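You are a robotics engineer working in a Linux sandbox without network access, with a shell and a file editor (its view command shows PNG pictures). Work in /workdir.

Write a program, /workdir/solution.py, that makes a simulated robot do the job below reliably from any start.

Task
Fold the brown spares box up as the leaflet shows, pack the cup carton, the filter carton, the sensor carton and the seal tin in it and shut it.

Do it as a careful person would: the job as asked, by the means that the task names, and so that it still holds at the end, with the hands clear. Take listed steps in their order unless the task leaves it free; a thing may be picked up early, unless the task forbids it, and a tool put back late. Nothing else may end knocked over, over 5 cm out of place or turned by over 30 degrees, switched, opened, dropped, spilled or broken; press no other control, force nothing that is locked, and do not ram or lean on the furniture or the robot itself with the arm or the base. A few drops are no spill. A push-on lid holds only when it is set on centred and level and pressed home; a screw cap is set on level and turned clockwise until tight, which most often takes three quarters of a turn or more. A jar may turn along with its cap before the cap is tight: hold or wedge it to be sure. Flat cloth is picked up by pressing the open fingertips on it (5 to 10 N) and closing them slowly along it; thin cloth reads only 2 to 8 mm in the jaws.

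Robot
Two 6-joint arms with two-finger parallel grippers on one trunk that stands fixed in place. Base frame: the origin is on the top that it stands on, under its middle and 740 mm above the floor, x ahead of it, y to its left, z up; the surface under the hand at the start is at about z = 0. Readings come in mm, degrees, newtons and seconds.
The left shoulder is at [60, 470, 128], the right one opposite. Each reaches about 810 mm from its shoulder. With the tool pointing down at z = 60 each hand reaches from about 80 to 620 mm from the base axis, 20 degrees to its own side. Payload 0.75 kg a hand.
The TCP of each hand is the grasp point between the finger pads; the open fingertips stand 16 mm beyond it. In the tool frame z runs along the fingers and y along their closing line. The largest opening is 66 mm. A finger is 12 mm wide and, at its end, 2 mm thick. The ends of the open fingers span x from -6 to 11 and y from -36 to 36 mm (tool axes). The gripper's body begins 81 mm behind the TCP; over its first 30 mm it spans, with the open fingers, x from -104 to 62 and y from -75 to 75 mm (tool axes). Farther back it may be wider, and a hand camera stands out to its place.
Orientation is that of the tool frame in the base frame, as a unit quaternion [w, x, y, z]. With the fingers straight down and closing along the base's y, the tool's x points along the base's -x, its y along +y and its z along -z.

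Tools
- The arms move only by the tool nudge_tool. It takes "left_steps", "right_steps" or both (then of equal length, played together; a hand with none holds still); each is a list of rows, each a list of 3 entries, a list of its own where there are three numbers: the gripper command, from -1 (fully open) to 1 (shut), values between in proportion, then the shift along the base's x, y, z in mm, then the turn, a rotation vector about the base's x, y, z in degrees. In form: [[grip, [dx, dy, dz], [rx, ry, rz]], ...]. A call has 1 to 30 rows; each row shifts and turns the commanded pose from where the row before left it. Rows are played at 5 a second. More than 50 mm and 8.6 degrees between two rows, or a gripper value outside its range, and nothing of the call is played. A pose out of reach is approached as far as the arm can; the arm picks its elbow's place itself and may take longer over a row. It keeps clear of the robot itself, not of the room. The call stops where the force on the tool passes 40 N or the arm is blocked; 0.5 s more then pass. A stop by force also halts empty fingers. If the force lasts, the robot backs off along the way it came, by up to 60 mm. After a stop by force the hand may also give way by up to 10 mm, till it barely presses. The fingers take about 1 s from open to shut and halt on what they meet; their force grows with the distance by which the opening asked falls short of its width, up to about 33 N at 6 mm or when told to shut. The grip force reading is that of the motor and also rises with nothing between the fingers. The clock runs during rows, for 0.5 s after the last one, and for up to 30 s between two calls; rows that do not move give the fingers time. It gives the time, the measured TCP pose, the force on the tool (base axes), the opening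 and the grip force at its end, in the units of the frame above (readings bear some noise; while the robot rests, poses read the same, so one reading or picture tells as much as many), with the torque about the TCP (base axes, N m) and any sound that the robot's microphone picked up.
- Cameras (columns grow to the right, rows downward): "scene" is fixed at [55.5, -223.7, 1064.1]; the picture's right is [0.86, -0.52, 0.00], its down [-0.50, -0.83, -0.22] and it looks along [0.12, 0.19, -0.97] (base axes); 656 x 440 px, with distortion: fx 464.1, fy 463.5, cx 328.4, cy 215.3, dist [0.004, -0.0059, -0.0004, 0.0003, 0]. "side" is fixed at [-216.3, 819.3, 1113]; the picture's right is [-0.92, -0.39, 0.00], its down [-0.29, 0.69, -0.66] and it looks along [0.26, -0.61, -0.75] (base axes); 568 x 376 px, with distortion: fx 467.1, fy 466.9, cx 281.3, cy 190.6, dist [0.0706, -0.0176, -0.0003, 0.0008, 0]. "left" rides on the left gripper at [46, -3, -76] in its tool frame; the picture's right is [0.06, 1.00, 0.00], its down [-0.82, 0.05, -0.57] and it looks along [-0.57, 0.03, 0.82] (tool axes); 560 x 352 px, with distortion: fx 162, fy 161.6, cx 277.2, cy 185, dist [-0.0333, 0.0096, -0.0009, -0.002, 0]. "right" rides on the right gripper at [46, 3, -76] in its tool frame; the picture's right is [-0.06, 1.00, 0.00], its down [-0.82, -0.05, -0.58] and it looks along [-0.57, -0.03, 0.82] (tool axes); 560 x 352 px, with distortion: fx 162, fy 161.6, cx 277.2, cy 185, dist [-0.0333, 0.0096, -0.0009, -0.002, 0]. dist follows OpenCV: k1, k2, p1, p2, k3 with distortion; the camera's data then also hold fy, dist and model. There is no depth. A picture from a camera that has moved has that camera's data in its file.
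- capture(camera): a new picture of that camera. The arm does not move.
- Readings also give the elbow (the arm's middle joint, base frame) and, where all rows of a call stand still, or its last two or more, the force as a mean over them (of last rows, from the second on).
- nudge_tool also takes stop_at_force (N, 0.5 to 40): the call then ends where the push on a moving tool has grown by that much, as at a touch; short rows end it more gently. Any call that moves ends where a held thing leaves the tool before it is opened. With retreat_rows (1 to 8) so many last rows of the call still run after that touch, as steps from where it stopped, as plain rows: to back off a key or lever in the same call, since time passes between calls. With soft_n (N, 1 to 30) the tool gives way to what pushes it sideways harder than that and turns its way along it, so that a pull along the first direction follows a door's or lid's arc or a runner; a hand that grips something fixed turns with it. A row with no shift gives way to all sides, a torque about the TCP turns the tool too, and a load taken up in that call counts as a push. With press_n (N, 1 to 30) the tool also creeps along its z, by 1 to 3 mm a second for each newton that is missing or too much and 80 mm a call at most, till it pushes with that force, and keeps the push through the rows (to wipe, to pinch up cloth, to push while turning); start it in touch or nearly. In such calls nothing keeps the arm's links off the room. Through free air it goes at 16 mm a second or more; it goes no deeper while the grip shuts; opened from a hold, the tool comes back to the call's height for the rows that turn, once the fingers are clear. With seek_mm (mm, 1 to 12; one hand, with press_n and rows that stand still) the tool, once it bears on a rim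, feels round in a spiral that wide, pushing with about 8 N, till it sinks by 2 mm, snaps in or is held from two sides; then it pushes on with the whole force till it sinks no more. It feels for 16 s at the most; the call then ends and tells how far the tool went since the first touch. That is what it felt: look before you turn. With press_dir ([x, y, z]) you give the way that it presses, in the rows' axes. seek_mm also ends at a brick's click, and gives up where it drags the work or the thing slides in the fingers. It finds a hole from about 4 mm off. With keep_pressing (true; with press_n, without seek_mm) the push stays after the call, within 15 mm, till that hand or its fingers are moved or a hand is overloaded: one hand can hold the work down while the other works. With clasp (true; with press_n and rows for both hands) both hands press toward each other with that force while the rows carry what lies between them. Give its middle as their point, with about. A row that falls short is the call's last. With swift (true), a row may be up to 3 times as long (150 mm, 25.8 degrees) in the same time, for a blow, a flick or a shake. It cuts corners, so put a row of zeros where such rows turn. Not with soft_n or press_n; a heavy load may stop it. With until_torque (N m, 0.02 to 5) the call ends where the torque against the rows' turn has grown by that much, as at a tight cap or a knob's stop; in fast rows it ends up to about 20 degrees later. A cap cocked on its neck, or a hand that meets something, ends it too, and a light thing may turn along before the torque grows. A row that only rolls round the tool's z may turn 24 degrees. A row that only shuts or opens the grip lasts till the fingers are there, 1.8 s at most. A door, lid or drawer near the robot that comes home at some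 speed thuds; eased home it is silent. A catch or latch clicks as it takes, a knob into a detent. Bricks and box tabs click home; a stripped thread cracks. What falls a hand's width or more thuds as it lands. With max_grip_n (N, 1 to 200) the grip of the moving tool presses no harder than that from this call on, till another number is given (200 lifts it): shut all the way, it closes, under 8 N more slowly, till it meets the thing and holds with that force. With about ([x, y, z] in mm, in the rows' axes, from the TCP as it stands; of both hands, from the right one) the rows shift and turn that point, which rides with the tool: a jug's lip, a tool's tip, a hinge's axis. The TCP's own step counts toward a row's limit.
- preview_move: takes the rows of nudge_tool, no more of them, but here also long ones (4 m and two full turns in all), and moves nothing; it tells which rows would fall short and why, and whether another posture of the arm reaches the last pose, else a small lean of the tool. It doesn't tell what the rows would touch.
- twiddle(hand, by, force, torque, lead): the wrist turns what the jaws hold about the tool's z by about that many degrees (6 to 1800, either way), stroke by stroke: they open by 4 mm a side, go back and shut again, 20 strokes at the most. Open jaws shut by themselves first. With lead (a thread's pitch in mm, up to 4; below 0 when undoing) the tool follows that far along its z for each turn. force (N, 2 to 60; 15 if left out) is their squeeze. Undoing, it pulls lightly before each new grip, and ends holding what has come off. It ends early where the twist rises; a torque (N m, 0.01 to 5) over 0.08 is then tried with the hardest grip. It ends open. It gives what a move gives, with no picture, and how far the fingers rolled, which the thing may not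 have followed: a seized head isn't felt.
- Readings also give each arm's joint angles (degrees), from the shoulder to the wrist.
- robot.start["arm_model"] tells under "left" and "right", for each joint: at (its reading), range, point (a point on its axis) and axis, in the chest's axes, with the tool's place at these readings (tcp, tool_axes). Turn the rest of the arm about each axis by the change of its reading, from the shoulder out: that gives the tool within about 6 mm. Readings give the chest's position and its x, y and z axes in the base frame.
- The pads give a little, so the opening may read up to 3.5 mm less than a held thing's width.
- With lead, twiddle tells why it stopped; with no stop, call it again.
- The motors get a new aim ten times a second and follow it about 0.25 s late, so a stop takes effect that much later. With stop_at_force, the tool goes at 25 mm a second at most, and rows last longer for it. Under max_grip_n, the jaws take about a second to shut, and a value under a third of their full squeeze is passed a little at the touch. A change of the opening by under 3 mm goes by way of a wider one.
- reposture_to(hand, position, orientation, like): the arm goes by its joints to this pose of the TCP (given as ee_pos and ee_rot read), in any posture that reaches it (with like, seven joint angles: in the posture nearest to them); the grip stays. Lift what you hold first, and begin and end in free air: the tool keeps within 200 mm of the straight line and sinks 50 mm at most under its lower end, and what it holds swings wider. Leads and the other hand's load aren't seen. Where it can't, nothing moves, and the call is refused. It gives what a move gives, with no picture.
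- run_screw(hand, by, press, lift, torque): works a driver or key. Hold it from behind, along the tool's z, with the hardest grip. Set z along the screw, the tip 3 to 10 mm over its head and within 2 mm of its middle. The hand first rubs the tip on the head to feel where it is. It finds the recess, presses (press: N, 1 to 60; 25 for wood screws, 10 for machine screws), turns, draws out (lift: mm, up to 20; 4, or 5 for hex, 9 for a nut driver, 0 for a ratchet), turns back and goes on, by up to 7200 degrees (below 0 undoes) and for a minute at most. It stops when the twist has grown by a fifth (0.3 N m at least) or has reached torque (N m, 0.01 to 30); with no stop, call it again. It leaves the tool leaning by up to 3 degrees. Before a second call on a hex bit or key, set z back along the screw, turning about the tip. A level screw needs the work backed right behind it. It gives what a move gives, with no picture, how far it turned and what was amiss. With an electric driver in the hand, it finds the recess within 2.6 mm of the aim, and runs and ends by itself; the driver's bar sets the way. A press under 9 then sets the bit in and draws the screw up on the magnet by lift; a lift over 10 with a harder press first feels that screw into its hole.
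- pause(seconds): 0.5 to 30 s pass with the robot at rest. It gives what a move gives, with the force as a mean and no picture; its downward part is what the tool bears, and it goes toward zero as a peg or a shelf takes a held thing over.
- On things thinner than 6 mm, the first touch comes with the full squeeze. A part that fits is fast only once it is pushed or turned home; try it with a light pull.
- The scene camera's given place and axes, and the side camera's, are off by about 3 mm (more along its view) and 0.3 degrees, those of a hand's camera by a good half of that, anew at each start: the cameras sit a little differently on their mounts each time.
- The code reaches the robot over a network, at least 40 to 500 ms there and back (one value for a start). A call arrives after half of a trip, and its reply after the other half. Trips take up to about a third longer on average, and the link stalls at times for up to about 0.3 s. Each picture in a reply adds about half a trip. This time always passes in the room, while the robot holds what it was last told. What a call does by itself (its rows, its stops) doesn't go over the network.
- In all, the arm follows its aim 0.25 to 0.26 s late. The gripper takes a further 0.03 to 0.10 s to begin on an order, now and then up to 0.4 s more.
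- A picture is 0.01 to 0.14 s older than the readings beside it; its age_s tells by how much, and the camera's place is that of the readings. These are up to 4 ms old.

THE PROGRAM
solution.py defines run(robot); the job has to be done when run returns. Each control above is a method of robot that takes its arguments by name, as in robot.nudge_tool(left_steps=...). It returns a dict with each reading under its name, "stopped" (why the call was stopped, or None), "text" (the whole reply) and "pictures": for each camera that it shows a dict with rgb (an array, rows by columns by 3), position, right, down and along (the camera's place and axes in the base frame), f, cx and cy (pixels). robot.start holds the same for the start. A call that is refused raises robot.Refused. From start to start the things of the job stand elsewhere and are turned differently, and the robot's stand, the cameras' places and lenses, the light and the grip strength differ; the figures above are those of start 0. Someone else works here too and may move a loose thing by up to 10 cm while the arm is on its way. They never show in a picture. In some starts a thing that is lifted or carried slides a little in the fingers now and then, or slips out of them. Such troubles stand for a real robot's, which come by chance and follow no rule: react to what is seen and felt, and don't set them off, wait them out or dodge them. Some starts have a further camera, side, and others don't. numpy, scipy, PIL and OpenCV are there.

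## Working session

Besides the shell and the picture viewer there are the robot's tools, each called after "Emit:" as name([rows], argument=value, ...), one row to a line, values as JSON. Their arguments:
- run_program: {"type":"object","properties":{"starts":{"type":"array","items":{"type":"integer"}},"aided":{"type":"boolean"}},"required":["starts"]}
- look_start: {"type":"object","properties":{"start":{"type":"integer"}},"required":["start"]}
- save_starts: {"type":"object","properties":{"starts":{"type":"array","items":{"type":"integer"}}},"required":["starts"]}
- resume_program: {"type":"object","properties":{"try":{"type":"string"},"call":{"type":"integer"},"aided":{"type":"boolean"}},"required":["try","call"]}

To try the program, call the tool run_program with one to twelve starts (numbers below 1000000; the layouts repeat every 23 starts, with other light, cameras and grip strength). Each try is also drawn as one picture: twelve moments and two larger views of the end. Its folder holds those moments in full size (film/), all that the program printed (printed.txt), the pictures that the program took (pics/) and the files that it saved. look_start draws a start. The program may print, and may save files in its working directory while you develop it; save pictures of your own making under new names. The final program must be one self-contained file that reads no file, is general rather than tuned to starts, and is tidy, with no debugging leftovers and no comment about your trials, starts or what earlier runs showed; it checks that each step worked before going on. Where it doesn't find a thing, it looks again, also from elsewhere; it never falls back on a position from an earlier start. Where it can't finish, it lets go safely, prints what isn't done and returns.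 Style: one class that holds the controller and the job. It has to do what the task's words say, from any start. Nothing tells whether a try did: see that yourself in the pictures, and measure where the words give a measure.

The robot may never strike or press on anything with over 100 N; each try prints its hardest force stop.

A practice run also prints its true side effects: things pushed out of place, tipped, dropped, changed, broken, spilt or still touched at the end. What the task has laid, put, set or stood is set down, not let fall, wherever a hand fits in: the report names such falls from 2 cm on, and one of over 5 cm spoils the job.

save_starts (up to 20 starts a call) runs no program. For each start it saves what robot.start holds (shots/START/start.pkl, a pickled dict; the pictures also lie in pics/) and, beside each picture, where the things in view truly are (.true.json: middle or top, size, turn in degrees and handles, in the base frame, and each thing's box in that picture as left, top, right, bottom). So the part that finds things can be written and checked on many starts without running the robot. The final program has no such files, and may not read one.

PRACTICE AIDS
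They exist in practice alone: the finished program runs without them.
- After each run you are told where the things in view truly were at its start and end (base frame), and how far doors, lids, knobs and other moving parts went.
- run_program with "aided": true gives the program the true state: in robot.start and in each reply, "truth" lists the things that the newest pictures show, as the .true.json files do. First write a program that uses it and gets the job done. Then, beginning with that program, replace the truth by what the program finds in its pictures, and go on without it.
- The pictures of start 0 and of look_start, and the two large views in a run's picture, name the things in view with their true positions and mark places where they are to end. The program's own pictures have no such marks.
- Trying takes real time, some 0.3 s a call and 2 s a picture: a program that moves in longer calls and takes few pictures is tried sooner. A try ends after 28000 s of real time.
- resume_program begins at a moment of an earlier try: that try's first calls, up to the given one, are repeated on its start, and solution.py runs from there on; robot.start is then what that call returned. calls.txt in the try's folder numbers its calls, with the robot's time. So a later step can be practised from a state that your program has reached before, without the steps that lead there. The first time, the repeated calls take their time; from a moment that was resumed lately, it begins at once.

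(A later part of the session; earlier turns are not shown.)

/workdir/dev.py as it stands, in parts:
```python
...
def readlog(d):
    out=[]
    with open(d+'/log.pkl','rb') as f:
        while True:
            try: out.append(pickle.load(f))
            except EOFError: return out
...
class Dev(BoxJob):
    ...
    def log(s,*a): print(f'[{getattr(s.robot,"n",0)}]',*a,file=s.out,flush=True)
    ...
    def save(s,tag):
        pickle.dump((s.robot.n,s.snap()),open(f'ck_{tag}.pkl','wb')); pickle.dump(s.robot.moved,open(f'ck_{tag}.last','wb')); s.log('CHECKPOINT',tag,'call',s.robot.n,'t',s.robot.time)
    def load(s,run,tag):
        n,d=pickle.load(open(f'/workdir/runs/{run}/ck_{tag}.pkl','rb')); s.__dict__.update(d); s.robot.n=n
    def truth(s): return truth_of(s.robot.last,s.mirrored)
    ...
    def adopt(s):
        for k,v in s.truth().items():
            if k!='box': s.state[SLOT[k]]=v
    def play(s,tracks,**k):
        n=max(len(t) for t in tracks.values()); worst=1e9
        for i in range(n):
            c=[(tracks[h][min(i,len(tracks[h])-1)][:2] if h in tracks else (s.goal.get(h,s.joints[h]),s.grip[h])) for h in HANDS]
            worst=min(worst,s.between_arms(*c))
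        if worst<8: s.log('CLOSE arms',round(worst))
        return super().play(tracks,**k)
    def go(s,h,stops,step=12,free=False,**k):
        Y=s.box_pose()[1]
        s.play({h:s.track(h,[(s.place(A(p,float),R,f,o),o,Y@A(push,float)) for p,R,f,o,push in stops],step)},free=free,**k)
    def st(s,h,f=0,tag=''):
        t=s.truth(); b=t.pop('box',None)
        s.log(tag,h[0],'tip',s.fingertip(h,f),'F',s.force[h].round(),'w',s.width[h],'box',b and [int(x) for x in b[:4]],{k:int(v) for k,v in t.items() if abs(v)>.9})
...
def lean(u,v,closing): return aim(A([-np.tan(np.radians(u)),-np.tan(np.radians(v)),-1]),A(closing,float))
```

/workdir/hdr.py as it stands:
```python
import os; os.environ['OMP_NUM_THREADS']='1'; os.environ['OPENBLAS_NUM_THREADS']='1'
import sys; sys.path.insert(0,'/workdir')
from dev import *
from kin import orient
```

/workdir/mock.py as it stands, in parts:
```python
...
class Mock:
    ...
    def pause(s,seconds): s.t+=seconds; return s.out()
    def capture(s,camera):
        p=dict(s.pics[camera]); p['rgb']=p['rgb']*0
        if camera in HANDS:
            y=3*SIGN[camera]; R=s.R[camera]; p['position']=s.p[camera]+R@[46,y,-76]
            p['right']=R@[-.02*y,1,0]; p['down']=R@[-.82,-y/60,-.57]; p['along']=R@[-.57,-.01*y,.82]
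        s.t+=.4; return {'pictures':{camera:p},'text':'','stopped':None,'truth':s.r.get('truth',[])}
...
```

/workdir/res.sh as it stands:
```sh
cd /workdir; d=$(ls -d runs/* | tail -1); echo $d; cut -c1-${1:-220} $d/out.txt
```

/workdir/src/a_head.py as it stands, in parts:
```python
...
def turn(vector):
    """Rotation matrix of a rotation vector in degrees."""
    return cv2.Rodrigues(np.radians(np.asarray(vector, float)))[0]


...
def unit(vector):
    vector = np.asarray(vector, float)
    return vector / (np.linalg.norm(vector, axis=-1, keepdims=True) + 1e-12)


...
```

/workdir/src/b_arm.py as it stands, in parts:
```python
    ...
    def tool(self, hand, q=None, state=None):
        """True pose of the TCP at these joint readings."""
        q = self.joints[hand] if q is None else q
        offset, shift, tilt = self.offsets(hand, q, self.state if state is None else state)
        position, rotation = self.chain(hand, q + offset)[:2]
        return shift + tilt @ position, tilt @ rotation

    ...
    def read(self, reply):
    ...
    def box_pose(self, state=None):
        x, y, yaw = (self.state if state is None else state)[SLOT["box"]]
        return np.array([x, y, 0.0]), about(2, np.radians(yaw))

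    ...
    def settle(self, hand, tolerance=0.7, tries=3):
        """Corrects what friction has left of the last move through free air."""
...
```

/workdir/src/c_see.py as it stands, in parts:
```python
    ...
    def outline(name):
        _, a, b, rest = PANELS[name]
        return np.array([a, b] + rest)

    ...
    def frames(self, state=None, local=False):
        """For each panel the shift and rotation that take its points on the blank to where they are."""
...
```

View /workdir/tmp/a.png

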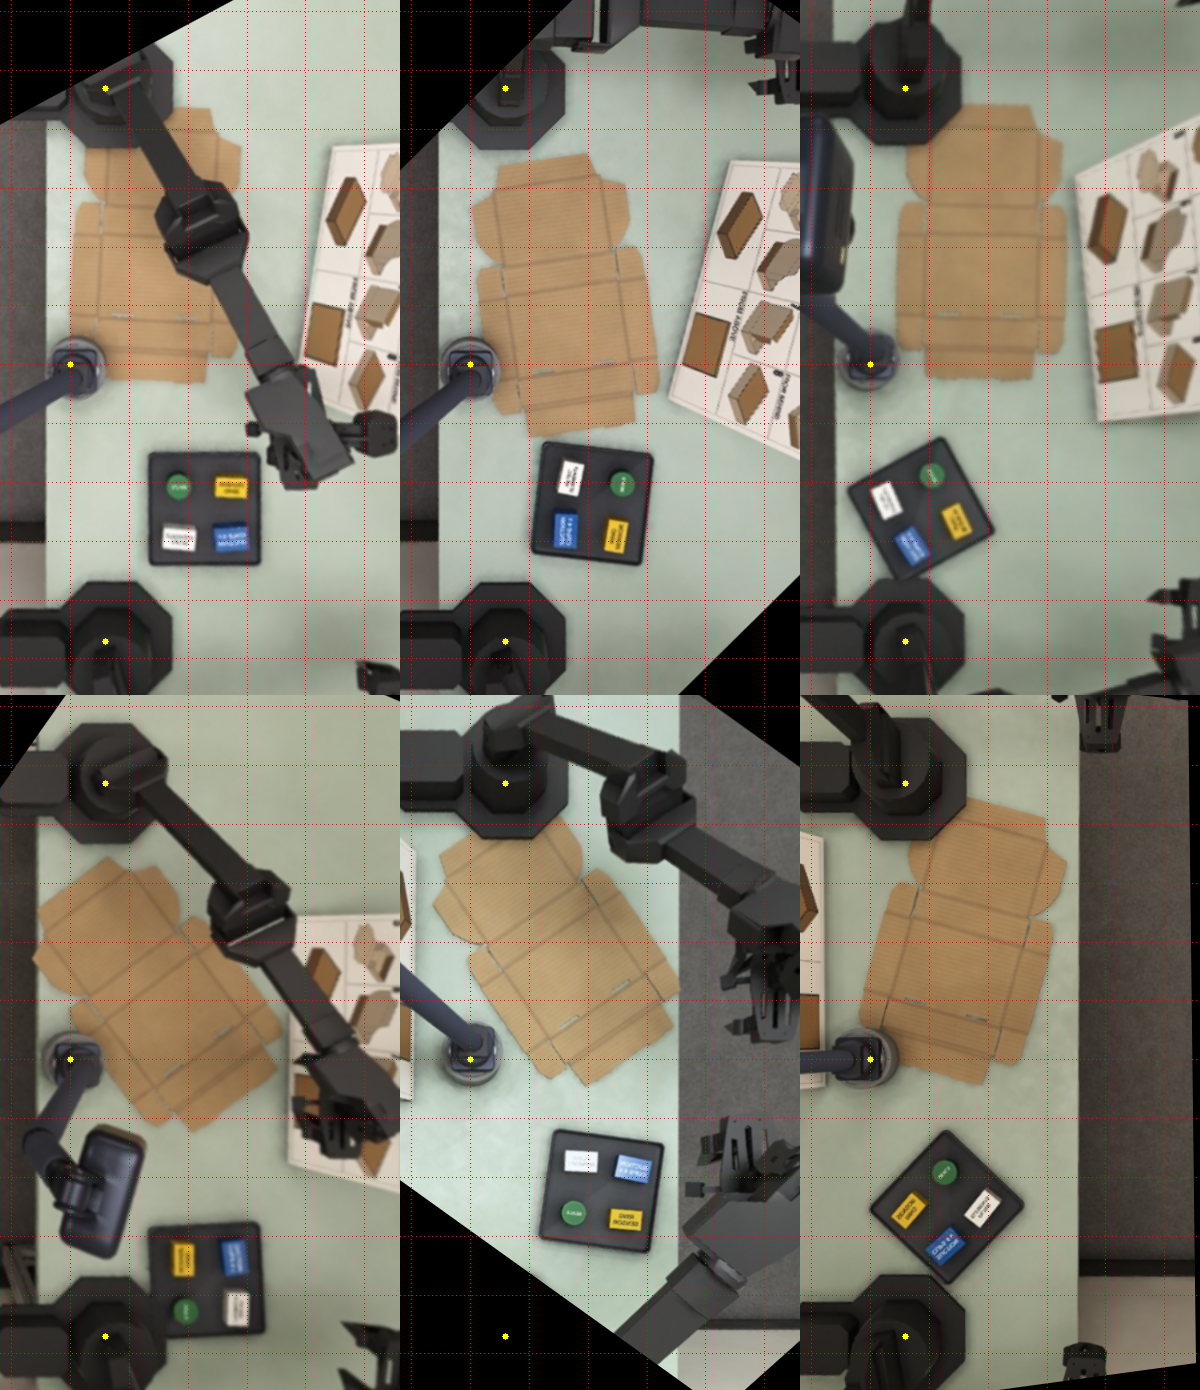

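```bash
cd /workdir; cat >> dev.py <<'E'
def resume(robot,run,call=None):
    """Dev with the controller state as it was after a given call of an earlier run."""
    j=Dev(robot)
    if isinstance(call,str): j.load(run,call)
    return j
def hull_points(opening):
    secs=[(16,-2.6,9.4,0,2),(8,-6,11.5,0,4.5),(0,-9,14,.5,7.5),(-20,-17,17,2,16),(-40,-28,27,4,26),(-75,-28,27,5,27)]
    P=[]
    for z in np.arange(16,-76,-4.):
        c=[np.interp(-z,[-s[0] for s in secs],[s[k] for s in secs]) for k in range(1,5)]
        for x in np.linspace(c[0],c[1],5):
            for y in (c[2],(c[2]+c[3])/2,c[3]): P+=[(x,opening/2+y,z),(x,-opening/2-y,z)]
    n=len(P)
    for lo,hi in (((-40,-75,-105),(35,75,-75)),((40,-12,-95),(62,12,-73)),((-120,-25,-148),(-40,25,-100)),((-38,-38,-230),(38,38,-105))):
        P+=[(x,y,z) for x in np.linspace(lo[0],hi[0],6) for y in np.linspace(lo[1],hi[1],11) for z in np.linspace(lo[2],hi[2],4)]
    return np.array(P),n
def panel_gaps(j,pts,state=None):
    out={}
    for name,(sh,R) in j.frames(state,local=True).items():
        l=(pts-sh)@R; c=j.outline(name); s=np.roll(c,-1,0)-c; n=unit(np.stack([s[:,1],-s[:,0]],1))
        d=np.maximum(((l[:,None,:2]-c)*n).sum(2).max(1),0); e=np.maximum(np.abs(l[:,2]-1.5)-1.5,0); out[name]=np.hypot(d,e)
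    return out
E
cat hdr.py - > solution.py <<'E'
def run(robot):
    j=Dev(robot); j.__dict__.update(readlog('/workdir/runs/018_start10')[-1][3]); j.robot.n=86; go,st=j.go,j.st
    def sync(): b=j.truth()['box']; j.state[SLOT['box']]=[b[0]+4.6,b[1]+.7,b[2]]
    def tipat(th,s,v,L=48.2,d=10,ln=8):
        t=np.radians(th); l=np.radians(ln); r=L if th<90-ln else L-d
        p=A([96.5+r*np.cos(t)+1.5*np.sin(t),v,1.5+r*np.sin(t)-1.5*np.cos(t)])
        if th<90-ln: p-=min(d,p[2]-2)*A([np.sin(l),0,np.cos(l)])
        return p*[s,1,1]
    def over(s,v):
        sync(); R=lean(8*s,10,[1,0,0]); th0=j.truth()['side'+'+-'[s<0]]
        go('left',[(A([115*s,150,50]),R,0,66,Z),(tipat(th0,s,v)+[6*s,0,45],R,s,66,Z),(tipat(th0,s,v)+[6*s,0,0],R,s,66,Z)],15,True); st('left',s,'pre')
        for th in (30,45,60,75,90,105,120,135,150,158):
            go('left',[(tipat(th,s,v),R,s,np.interp(th,[30,90],[66,24]),Z)],5); st('left',s,f'th{th} {tipat(th,s,v)}')
        j.robot.pause(seconds=8); st('left',s,'held'); j.capture('side')
        go('left',[(tipat(th,s,v),R,s,24,Z) for th in (130,110,90,70)]+[(tipat(70,s,v)+[0,0,40],R,s,24,Z)],10); st('left',s,'off')
    over(1,20)
    j.save('d')
E
python3 mock.py 018_start10 c; grep CLOSE tmp/mock/out.txt
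```

```text
mock ok, calls 13 time 28
```

Emit:
resume_program(try="018_start10", call=86, aided=true)

```text
start 10: the program ran to its end; ended at 161 s after 14 calls; force stops 0; side effects: sb box is still touched; picture: runs/019_start10/film.png
truly, at the start (base frame, mm): brown spares box middle [216.0, 93.0, 2.0], turned 1.0 degrees; cup carton middle [227.0, -287.0, 15.0], turned 140.0 degrees; brown spares box inside top [215.0, 95.0, 3.0], turned 1.0 degrees; filter carton middle [164.0, -227.0, 14.0], turned 131.0 degrees; sensor carton middle [286.0, -226.0, 14.0], turned 133.0 degrees; seal tin middle [224.0, -164.0, 14.0], turned 136.0 degrees; leaflet middle [492.0, 107.0, 133.0], turned -85.0 degrees; brown spares box right front ear middle [338.0, -2.0, 2.0], turned to -0.0 degrees (shut 90.0, open 0.0); brown spares box right side middle [336.0, 96.0, 2.0], turned to 0.0 degrees (shut 90.0, open 0.0); brown spares box front wall middle [218.0, -3.0, 2.0], turned to -0.0 degrees (shut 90.0, open 0.0); brown spares box wall top middle [218.0, -30.0, 2.0], turned to -0.0 degrees (shut 90.0, open 0.0); brown spares box inner wall middle [219.0, -57.0, 2.0], turned to 0.0 degrees (shut 90.0, open 0.0); brown spares box right back ear middle [334.0, 191.0, 2.0], turned to 0.0 degrees (shut 90.0, open 0.0); brown spares box back wall middle [213.0, 189.0, 2.0], turned to -0.0 degrees (shut 90.0, open 0.0); brown spares box left front ear middle [97.0, -7.0, 2.0], turned to -0.0 degrees (shut 90.0, open 0.0); brown spares box right lid wing middle [322.0, 285.0, 2.0], turned to 0.0 degrees (shut 90.0, open 0.0)
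truly, at the end (base frame, mm): brown spares box middle [209.0, 88.0, 2.0], turned 1.0 degrees; cup carton middle [227.0, -287.0, 15.0], turned 140.0 degrees; brown spares box inside top [208.0, 90.0, 3.0], turned 1.0 degrees; filter carton middle [164.0, -227.0, 14.0], turned 131.0 degrees; sensor carton middle [286.0, -226.0, 14.0], turned 133.0 degrees; seal tin middle [224.0, -164.0, 14.0], turned 136.0 degrees; brown spares box right side middle [315.0, 91.0, 23.0], turned to 65.4 degrees (shut 90.0, open 0.0); brown spares box front wall middle [211.0, -8.0, 2.0], turned to 1.1 degrees (shut 90.0, open 0.0); brown spares box right back ear middle [304.0, 184.0, 27.0], turned to 19.1 degrees (shut 90.0, open 0.0); brown spares box left side middle [88.0, 85.0, 2.0], turned to 0.1 degrees (shut 90.0, open 0.0); brown spares box wall top middle [212.0, -35.0, 3.0], turned to -0.0 degrees (shut 90.0, open 0.0); brown spares box back wall middle [206.0, 184.0, 2.0], turned to 0.0 degrees (shut 90.0, open 0.0); brown spares box left front ear middle [91.0, -12.0, 2.0], turned to 1.3 degrees (shut 90.0, open 0.0); brown spares box inner wall middle [212.0, -62.0, 3.0], turned to -0.0 degrees (shut 90.0, open 0.0); brown spares box right front ear middle [318.0, -7.0, 23.0], turned to -0.8 degrees (shut 90.0, open 0.0); brown spares box left back ear middle [86.0, 180.0, 2.0], turned to 0.2 degrees (shut 90.0, open 0.0)
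truly, parts that move: brown spares box right front ear turns from 90 (shut) to 0 (open) degrees: -0 at the start, -0.8 to -0 on the way, -0.8 at the end; brown spares box right side turns from 90 (shut) to 0 (open) degrees: 0 at the start, -0.1 to 113.4 on the way, 65.4 at the end; brown spares box front wall turns from 90 (shut) to 0 (open) degrees: -0 at the start, -0 to 1.7 on the way, 1.1 at the end; brown spares box wall top turns from 90 (shut) to 0 (open) degrees: -0 at the start, -0 to -0 on the way, -0 at the end; brown spares box inner wall turns from 90 (shut) to 0 (open) degrees: 0 at the start, 0 to 0 on the way, -0 at the end; brown spares box right back ear turns from 90 (shut) to 0 (open) degrees: 0 at the start, 0 to 48.7 on the way, 19.1 at the end; brown spares box back wall turns from 90 (shut) to 0 (open) degrees: -0 at the start, -6.1 to 0.1 on the way, 0 at the end; brown spares box left front ear turns from 90 (shut) to 0 (open) degrees: -0 at the start, -0 to 1.6 on the way, 1.3 at the end
```

```bash
/workdir/res.sh 400
```

```text
runs/019_start10
[87] pre l tip [144.5  19.8  10.3] F [ 4. -2.  4.] w 66.0 box [212, 87, 1, 0] {'side+': 25, 'back ear+': 24}
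[88] th30 [137.6  20.   14.4] l tip [138.5  20.4  13.5] F [ 13. -10.  -2.] w 66.1 box [212, 87, 1, 0] {'side+': 27, 'back ear+': 24}
[89] th45 [130.3  20.   24.6] l tip [132.1  20.9  23.7] F [ 2.  1. -9.] w 56.4 box [212, 87, 1, 0] {'side+': 41, 'back ear+': 24}
[90] th60 [120.5  20.   32.6] l tip [124.4  21.8  31.5] F [ 13. -12.  -5.] w 46.3 box [212, 87, 1, 0] {'side+': 54, 'back ear+': 24}
[91] th75 [109.   20.   37.8] l tip [113.3  21.9  37.7] F [ 13. -11.  -4.] w 35.2 box [212, 87, 1, 0] {'side+': 70, 'back ear+': 24}
[92] th90 [98.  20.  39.7] l tip [104.5  22.2  40.1] F [14. -9.  0.] w 24.7 box [212, 87, 1, 0] {'side+': 81, 'back ear+': 24}
[93] th105 [88.1 20.  38.8] l tip [95.2 21.4 40.3] F [14. -9. -1.] w 24.7 box [212, 87, 1, 0] {'side+': 94, 'back ear+': 24}
[94] th120 [78.7 20.  35.3] l tip [94.4 21.5 40.1] F [ 20. -10.   1.] w 26.1 box [212, 87, 1, 0] {'side+': 95, 'back ear+': 24}
[95] th135 [70.5 20.  29.6] l tip [90.9 21.3 40.9] F [21. -9.  6.] w 26.7 box [212, 87, 1, 1] {'back': -2, 'side+': 100, 'back ear+': 24}
[96] th150 [64.2 20.  21.9] l tip [90.  21.1 36.4] F [20. -2. 19.] w 27.3 box [211, 87, 1, 1] {'front': 1, 'back': -3, 'side+': 102, 'back ear+': 23, 'front ear-': 1}
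[97] th158 [61.6 20.  17.2] l tip [90.1 20.8 33.2] F [21. -2. 20.] w 27.5 box [211, 87, 1, 1] {'front': 1, 'back': -4, 'side+': 103, 'back ear+': 23, 'front ear-': 1}
[98] held l tip [90.1 20.8 33.2] F [21. -2. 20.] w 27.5 box [211, 88, 1, 2] {'front': 1, 'back': -6, 'side+': 113, 'back ear+': 17, 'front ear-': 1}
[100] off l tip [114.9  21.3  75.8] F [-1.  1. -7.] w 23.7 box [209, 88, 1, 0] {'front': 1, 'side+': 65, 'back ear+': 19, 'front ear-': 1}
[100] CHECKPOINT d call 100 t 161.2
```

```bash
cd /workdir
python3 - <<'E'
p='dev.py'; s=open(p).read()
s=s.replace('''        if worst<8: s.log('CLOSE arms',round(worst))
''','''        if worst<5: s.log('CLOSE arms',round(worst))
        o,Y=s.box_pose()
        for h,t in tracks.items():
            bad={}
            for q,op,_ in t[::-2]:
                P,n=hull_points(op); P=P[P[:,2]<-24]; p,R=s.tool(h,q); W=p+P@R.T
                g=panel_gaps(s,(W-o)@Y); g['table']=W[:,2]; g['pole']=np.hypot(W[:,0],W[:,1])-25
                for name,d in g.items():
                    if d.min()<3 and d.min()<bad.get(name,(9,))[0]: bad[name]=(round(d.min()),P[d.argmin()].round().astype(int).tolist())
            if bad: s.log('CLOSE',h,bad)
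''')
s=s.replace('''    def st(s,h''','''    def sync(s):
        b=s.truth().get('box')
        if b and not hasattr(s.robot.robot,'mock'): s.state[SLOT['box']]=[b[0]+4.6,b[1]+.7,b[2]]; s.adopt()
    def st(s,h''')
open(p,'w').write(s)
E
cat > exp1.py <<'E'
from dev import *
def tipat(th,s,v,L=48.2,d=10,ln=8):
    t=np.radians(th); l=np.radians(ln); r=L if th<90-ln else L-d
    p=A([96.5+r*np.cos(t)+1.5*np.sin(t),v,1.5+r*np.sin(t)-1.5*np.cos(t)])
    if th<90-ln: p-=min(d,p[2]-2)*A([np.sin(l),0,np.cos(l)])
    return p*[s,1,1]
def start_side(j,s,grip=12):
    go,st=j.go,j.st; j.sync(); R=lean(0,0,[1,0,0]); v=95
    go('left',[([125*s,v+10,70],R,0,50,Z),([123.8*s,v,30],R,0,50,Z),([123.8*s,v,12],R,0,50,Z)],12,True); j.settle('left',.5); st('left',-s,'above')
    go('left',[([123.8*s,v,-2],R,0,50,Z)],3); st('left',-s,'down')
    go('left',[([121.2*s,v,-2],R,0,44,Z),([121.2*s,v,-2],R,0,30,Z)]+[([121.2*s,v,-2],R,0,30,Z)]*3,2,max_grip_n=grip); st('left',-s,'shut')
    for th in (4,10,20,30,40,50,55):
        T=turn([0,-th*s,0]); c=A([96.5*s,0,1.5])
        go('left',[(c+T@(A([121.2*s,v,-.5])-c),T@R,0,30,Z)],5); st('left',-s,f'th{th}')
    j.robot.pause(seconds=4); st('left',-s)
    go('left',[(c+T@(A([124*s,v,2])-c),T@R,0,52,Z),(c+T@(A([124*s,v,8])-c),T@R,0,52,Z),(A([120*s,v+20,60]),R,0,60,Z)],max_grip_n=200); st('left',-s,'off')
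def over(j,s,v):
    go,st=j.go,j.st
    j.sync(); R=lean(8*s,10,[1,0,0]); th0=max(j.truth()['side'+'+-'[s<0]],20)
    go('left',[(tipat(th0,s,v)+[6*s,0,45],R,s,66,Z),(tipat(th0,s,v)+[6*s,0,0],R,s,66,Z)],15,True); st('left',s,'pre')
    for th in (45,75,90,105,120,135,150,158):
        j.state[SLOT['side'+'+-'[s<0]]]=th
        go('left',[(tipat(th,s,v),R,s,np.interp(th,[30,90],[66,24]),Z)],5); st('left',s,f'th{th} {tipat(th,s,v)}')
    j.robot.pause(seconds=8); st('left',s,'held'); j.capture('side')
    go('left',[(tipat(th,s,v),R,s,24,Z) for th in (130,110,90,70)]+[(tipat(70,s,v)+[0,0,40],R,s,24,Z)],10); st('left',s,'off')
    j.state[SLOT['side'+'+-'[s<0]]]=88
E
cat hdr.py - > solution.py <<'E'
from exp1 import *
def run(robot):
    j=Dev(robot); j.load('015_start10','b'); go,st=j.go,j.st
    start_side(j,1); j.save('a')
    if j.truth()['side+']<10 and not hasattr(robot,'mock'): return
    over(j,1,20); j.save('b')
    go('left',[([40,150,90],lean(0,10,[1,0,0]),0,50,Z),([-120,150,70],lean(0,10,[1,0,0]),0,50,Z)],25,True)
    j.sync(); RR=lean(5,-40,[-1,0,0])
    go('right',[([-20,-15,7],lean(-15,-42,[-1,0,0]),0,0,Z),([-15,-15,25],RR,0,0,Z),([10,-15,25],RR,0,0,Z),([10,-15,7],RR,0,0,Z),([10,-15,7],RR,0,0,[0,0,-25])],8); st('right')
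    start_side(j,-1); j.save('c')
    if j.truth()['side-']<10 and not hasattr(robot,'mock'): return
    over(j,-1,25); j.save('d')
E
python3 mock.py 015_start10 b; grep CLOSE tmp/mock/out.txt
```

```text
mock ok, calls 55 time 115
[99] CLOSE arms -3
```

```bash
cd /workdir; grep -B2 -A1 CLOSE tmp/mock/out.txt | cut -c1-120; sed -i 's/\[10,-15,/[20,-22,/g' solution.py; python3 mock.py 015_start10 b; grep CLOSE tmp/mock/out.txt
```

```text
[98] th55 l tip [-107.4   95.9   -4.7] F [-1.  1. -7.] w 30.0 box [212, 88, 1, 0] {}
[99]  l tip [-107.4   95.9   -4.7] F [-1.  1. -7.] w 30.0 box [212, 88, 1, 0] {}
[99] CLOSE arms -3
[100] off l tip [-91.6 115.   55.2] F [-1.  1. -7.] w 60.0 box [212, 88, 1, 0] {}
mock ok, calls 55 time 115
```

Emit:
resume_program(try="015_start10", call=55, aided=true)

```text
start 10: the program crashed; ended at 146 s after 29 calls; force stops 0; side effects: none; picture: runs/020_start10/film.png
truly, at the start (base frame, mm): brown spares box middle [216.0, 93.0, 2.0], turned 1.0 degrees; cup carton middle [227.0, -287.0, 15.0], turned 140.0 degrees; brown spares box inside top [215.0, 95.0, 3.0], turned 1.0 degrees; filter carton middle [164.0, -227.0, 14.0], turned 131.0 degrees; sensor carton middle [286.0, -226.0, 14.0], turned 133.0 degrees; seal tin middle [224.0, -164.0, 14.0], turned 136.0 degrees; leaflet middle [492.0, 107.0, 133.0], turned -85.0 degrees; brown spares box right front ear middle [338.0, -2.0, 2.0], turned to -0.0 degrees (shut 90.0, open 0.0); brown spares box right side middle [336.0, 96.0, 2.0], turned to 0.0 degrees (shut 90.0, open 0.0); brown spares box front wall middle [218.0, -3.0, 2.0], turned to -0.0 degrees (shut 90.0, open 0.0); brown spares box wall top middle [218.0, -30.0, 2.0], turned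 to -0.0 degrees (shut 90.0, open 0.0); brown spares box inner wall middle [219.0, -57.0, 2.0], turned to 0.0 degrees (shut 90.0, open 0.0); brown spares box right back ear middle [334.0, 191.0, 2.0], turned to 0.0 degrees (shut 90.0, open 0.0); brown spares box back wall middle [213.0, 189.0, 2.0], turned to -0.0 degrees (shut 90.0, open 0.0); brown spares box left front ear middle [97.0, -7.0, 2.0], turned to -0.0 degrees (shut 90.0, open 0.0); brown spares box right lid wing middle [322.0, 285.0, 2.0], turned to 0.0 degrees (shut 90.0, open 0.0)
truly, at the end (base frame, mm): brown spares box middle [211.0, 88.0, 2.0], turned 1.0 degrees; cup carton middle [227.0, -287.0, 15.0], turned 140.0 degrees; brown spares box inside top [211.0, 89.0, 3.0], turned 1.0 degrees; filter carton middle [164.0, -227.0, 14.0], turned 131.0 degrees; sensor carton middle [286.0, -226.0, 14.0], turned 133.0 degrees; seal tin middle [224.0, -164.0, 14.0], turned 136.0 degrees; brown spares box front wall middle [213.0, -8.0, 2.0], turned to 0.0 degrees (shut 90.0, open 0.0); brown spares box left lid wing middle [98.0, 275.0, 2.0], turned to 0.0 degrees (shut 90.0, open 0.0); brown spares box left back ear middle [89.0, 181.0, 2.0], turned to 0.2 degrees (shut 90.0, open 0.0); brown spares box left side middle [91.0, 85.0, 2.0], turned to 0.1 degrees (shut 90.0, open 0.0); brown spares box wall top middle [214.0, -35.0, 2.0], turned to -0.0 degrees (shut 90.0, open 0.0); brown spares box back wall middle [209.0, 183.0, 2.0], turned to -0.0 degrees (shut 90.0, open 0.0); brown spares box right side middle [310.0, 90.0, 26.0], turned to 85.3 degrees (shut 90.0, open 0.0); brown spares box left front ear middle [93.0, -12.0, 2.0], turned to 0.0 degrees (shut 90.0, open 0.0); brown spares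 box inner wall middle [214.0, -62.0, 2.0], turned to -0.0 degrees (shut 90.0, open 0.0); brown spares box right front ear middle [316.0, -8.0, 25.0], turned to -8.6 degrees (shut 90.0, open 0.0)
truly, parts that move: brown spares box right front ear turns from 90 (shut) to 0 (open) degrees: -0 at the start, -22.6 to -0 on the way, -8.6 at the end; brown spares box right side turns from 90 (shut) to 0 (open) degrees: 0 at the start, 0 to 144.3 on the way, 85.3 at the end; brown spares box front wall turns from 90 (shut) to 0 (open) degrees: -0 at the start, -0 to -0 on the way, 0 at the end; brown spares box wall top turns from 90 (shut) to 0 (open) degrees: -0 at the start, -0 to -0 on the way, -0 at the end; brown spares box inner wall turns from 90 (shut) to 0 (open) degrees: 0 at the start, 0 to 0 on the way, -0 at the end; brown spares box right back ear turns from 90 (shut) to 0 (open) degrees: 0 at the start, -22.5 to 2.4 on the way, -8.6 at the end; brown spares box back wall turns from 90 (shut) to 0 (open) degrees: -0 at the start, -0 to 0.1 on the way, -0 at the end; brown spares box left front ear turns from 90 (shut) to 0 (open) degrees: -0 at the start, -0 to -0 on the way, 0 at the end
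Traceback (most recent call last):
  File "solution.py", line 13, in run
    go('right',[([-20,-15,7],lean(-15,-42,[-1,0,0]),0,0,Z),([-15,-15,25],RR,0,0,Z),([20,-22,25],RR,0,0,Z),([20,-22,7],RR,0,0,Z),([20,-22,7],RR,0,0,[0,0,-25])],8); st('right')
    ~~^^^^^^^^^^^^^^^^^^^^^^^^^^^^^^^^^^^^^^^^^^^^^^^^^^^^^^^^^^^^^^^^^^^^^^^^^^^^^^^^^^^^^^^^^^^^^^^^^^^^^^^^^^^^^^^^^^^^^^^^^^^^^^^^^^^^^^^^^^^^^^^^^^^^^^^^^^^
  File "/workdir/dev.py", line 70, in go
    s.play({h:s.track(h,[(s.place(A(p,float),R,f,o),o,Y@A(push,float)) for p,R,f,o,push in stops],step)},free=free,**k)
    ~~~~~~^^^^^^^^^^^^^^^^^^^^^^^^^^^^^^^^^^^^^^^^^^^^^^^^^^^^^^^^^^^^^^^^^^^^^^^^^^^^^^^^^^^^^^^^^^^^^^^^^^^^^^^^^^^^^
  File "/workdir/dev.py", line 67, in play
    return super().play(tracks,**k)
           ~~~~~~~~~~~~^^^^^^^^^^^^
  File "/workdir/tmp/all.py", line 264, in play
Trouble: a move was cut short
```

```bash
/workdir/res.sh 200
```

```text
runs/020_start10
[59] above l tip [99.9 95.3 13.3] F [-9.  8. -0.] w 49.6 box [212, 88, 1, 0] {}
[60] down l tip [99.6 95.6 -0.5] F [ 3. -3. 14.] w 49.6 box [212, 88, 1, 0] {}
[61] shut l tip [100.2  95.2  -0.5] F [ 7. -5.  0.] w 42.0 box [212, 88, 1, 0] {}
[62] th4 l tip [100.5  95.3  -0.4] F [ 9. -6. -1.] w 41.9 box [212, 88, 1, 0] {'side+': 4}
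[63] th10 l tip [100.6  95.5  -0.1] F [10. -7. -1.] w 42.0 box [212, 88, 1, 0] {'side+': 10}
[64] th20 l tip [100.7  95.1   0.5] F [ 8. -7. -1.] w 42.0 box [212, 88, 1, 0] {'side+': 19}
[65] th30 l tip [100.9  94.8   1. ] F [ 7. -8. -1.] w 41.9 box [212, 88, 1, 0] {'side+': 29}
[66] th40 l tip [100.7  94.9   2.5] F [ 4. -2.  6.] w 41.9 box [212, 88, 1, 0] {'side+': 38, 'back ear+': 2}
[67] th50 l tip [100.3  95.    2.9] F [ 4. -4.  5.] w 41.9 box [212, 88, 1, 0] {'side+': 48, 'back ear+': 2}
[68] th55 l tip [99.9 95.   3.2] F [ 3. -3.  7.] w 41.9 box [212, 88, 1, 0] {'side+': 52, 'back ear+': 2}
[69]  l tip [99.9 95.   3.2] F [ 3. -3.  7.] w 41.9 box [212, 88, 1, 0] {'side+': 53, 'back ear+': 2}
[70] off l tip [ 89.7 113.3  60.7] F [-8.  8. -2.] w 60.3 box [211, 88, 1, 0] {'side+': 27}
[70] CHECKPOINT a call 70 t 112.9
[71] pre l tip [142.3  20.4  13.1] F [ 3. -3.  6.] w 65.2 box [211, 88, 1, 0] {'side+': 27}
[72] th45 [130.3  20.   24.6] l tip [132.8  22.2  22.3] F [12. -9. -5.] w 56.1 box [211, 88, 1, 0] {'side+': 39}
[73] th75 [109.   20.   37.8] l tip [114.4  22.4  36.3] F [ 13. -10.  -4.] w 35.2 box [211, 88, 1, 0] {'side+': 67}
[74] th90 [98.  20.  39.7] l tip [105.5  21.9  38.8] F [14. -8. -2.] w 24.9 box [211, 88, 1, 0] {'side+': 78}
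[75] th105 [88.1 20.  38.8] l tip [97.2 21.2 39.8] F [13. -9.  0.] w 25.0 box [211, 88, 1, 0] {'side+': 90}
[76] th120 [78.7 20.  35.3] l tip [87.  20.7 37.9] F [13. -8.  1.] w 25.0 box [211, 88, 1, 0] {'side+': 105}
[77] th135 [70.5 20.  29.6] l tip [77.7 20.1 33.7] F [11. -8.  2.] w 24.8 box [211, 88, 1, 0] {'side+': 121}
[78] th150 [64.2 20.  21.9] l tip [71.4 19.  27.3] F [ 6. -1. 12.] w 24.6 box [211, 88, 1, 0] {'side+': 136, 'front ear+': -2, 'back ear+': -2}
[79] th158 [61.6 20.  17.2] l tip [70.7 17.9 24.6] F [ 7.  0. 16.] w 24.3 box [211, 88, 1, 0] {'side+': 139, 'front ear+': -9, 'back ear+': -9}
[80] held l tip [70.7 17.9 24.6] F [ 7.  0. 16.] w 24.3 box [211, 88, 1, 0] {'side+': 144, 'front ear+': -22, 'back ear+': -22}
[82] off l tip [114.2  18.9  75.6] F [-1.  1. -8.] w 24.3 box [211, 88, 1, 0] {'side+': 85, 'front ear+': -8, 'back ear+': -8}
[82] CHECKPOINT b call 82 t 138.6
[84] STOP time_s: 145.4
left_ee_pos: [90.0, 240.9, 85.3]
left_ee_rot: [0.04, 0.697, 0.712, -0.069]
left_contact_force: [2.9, -7.9, -0.1]
left_torque: [0.16, 0.01, -0.05]
left_grip_width: 50.5
left_grasp_force: 0.2
left_joint angles: [79.2, -22.6, 0.0, 141.6, 4.9, 52.8, -12.4]
left_elbow: [50.2, 529.4, 430.6]
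right_ee_pos: [175.3, 72.0, 19.8]
right_ee_rot: [-0.315, 0.665, -0.65, -0.189]
right_contact_force: [1.8, 1.6, -7.6]
right_torque: [0.3, -0.02, 0.06]
right_grip_width: 0.1
right_grasp_force: 16.4
right_joint angles: [78.4, 28.0, 0.0, 103.6, -13.0, 5.4, -0.4]
right_elbow: [100.6, -279.5, 366.7]
right hand out of reach, approached as far as the arm can: row 12 (row 12: the arm can't take that pose from this posture; short by 6.0 mm and 3.0 degrees)
right joints allow a turn about the tool's z of: [190.0, -180.0]
chest position: [0.1, -0.0, 127.9]
chest axes: [[1.0, 0.0, 0.0], [0.0, 1.0, 0.0], [0.0, 0.0, 1.0]]
```

```bash
cd /workdir; ls; wc -l src/*.py dev.py exp1.py hdr.py mock.py
```

```text
__pycache__
dev.py
exp1.py
hdr.py
kin.py
mock.py
pics
res.sh
runs
shots
solution.py
src
start0
tmp
tools.py
  118 src/a_head.py
  223 src/b_arm.py
  200 src/c_see.py
  121 dev.py
   26 exp1.py
    4 hdr.py
   39 mock.py
  731 total
```

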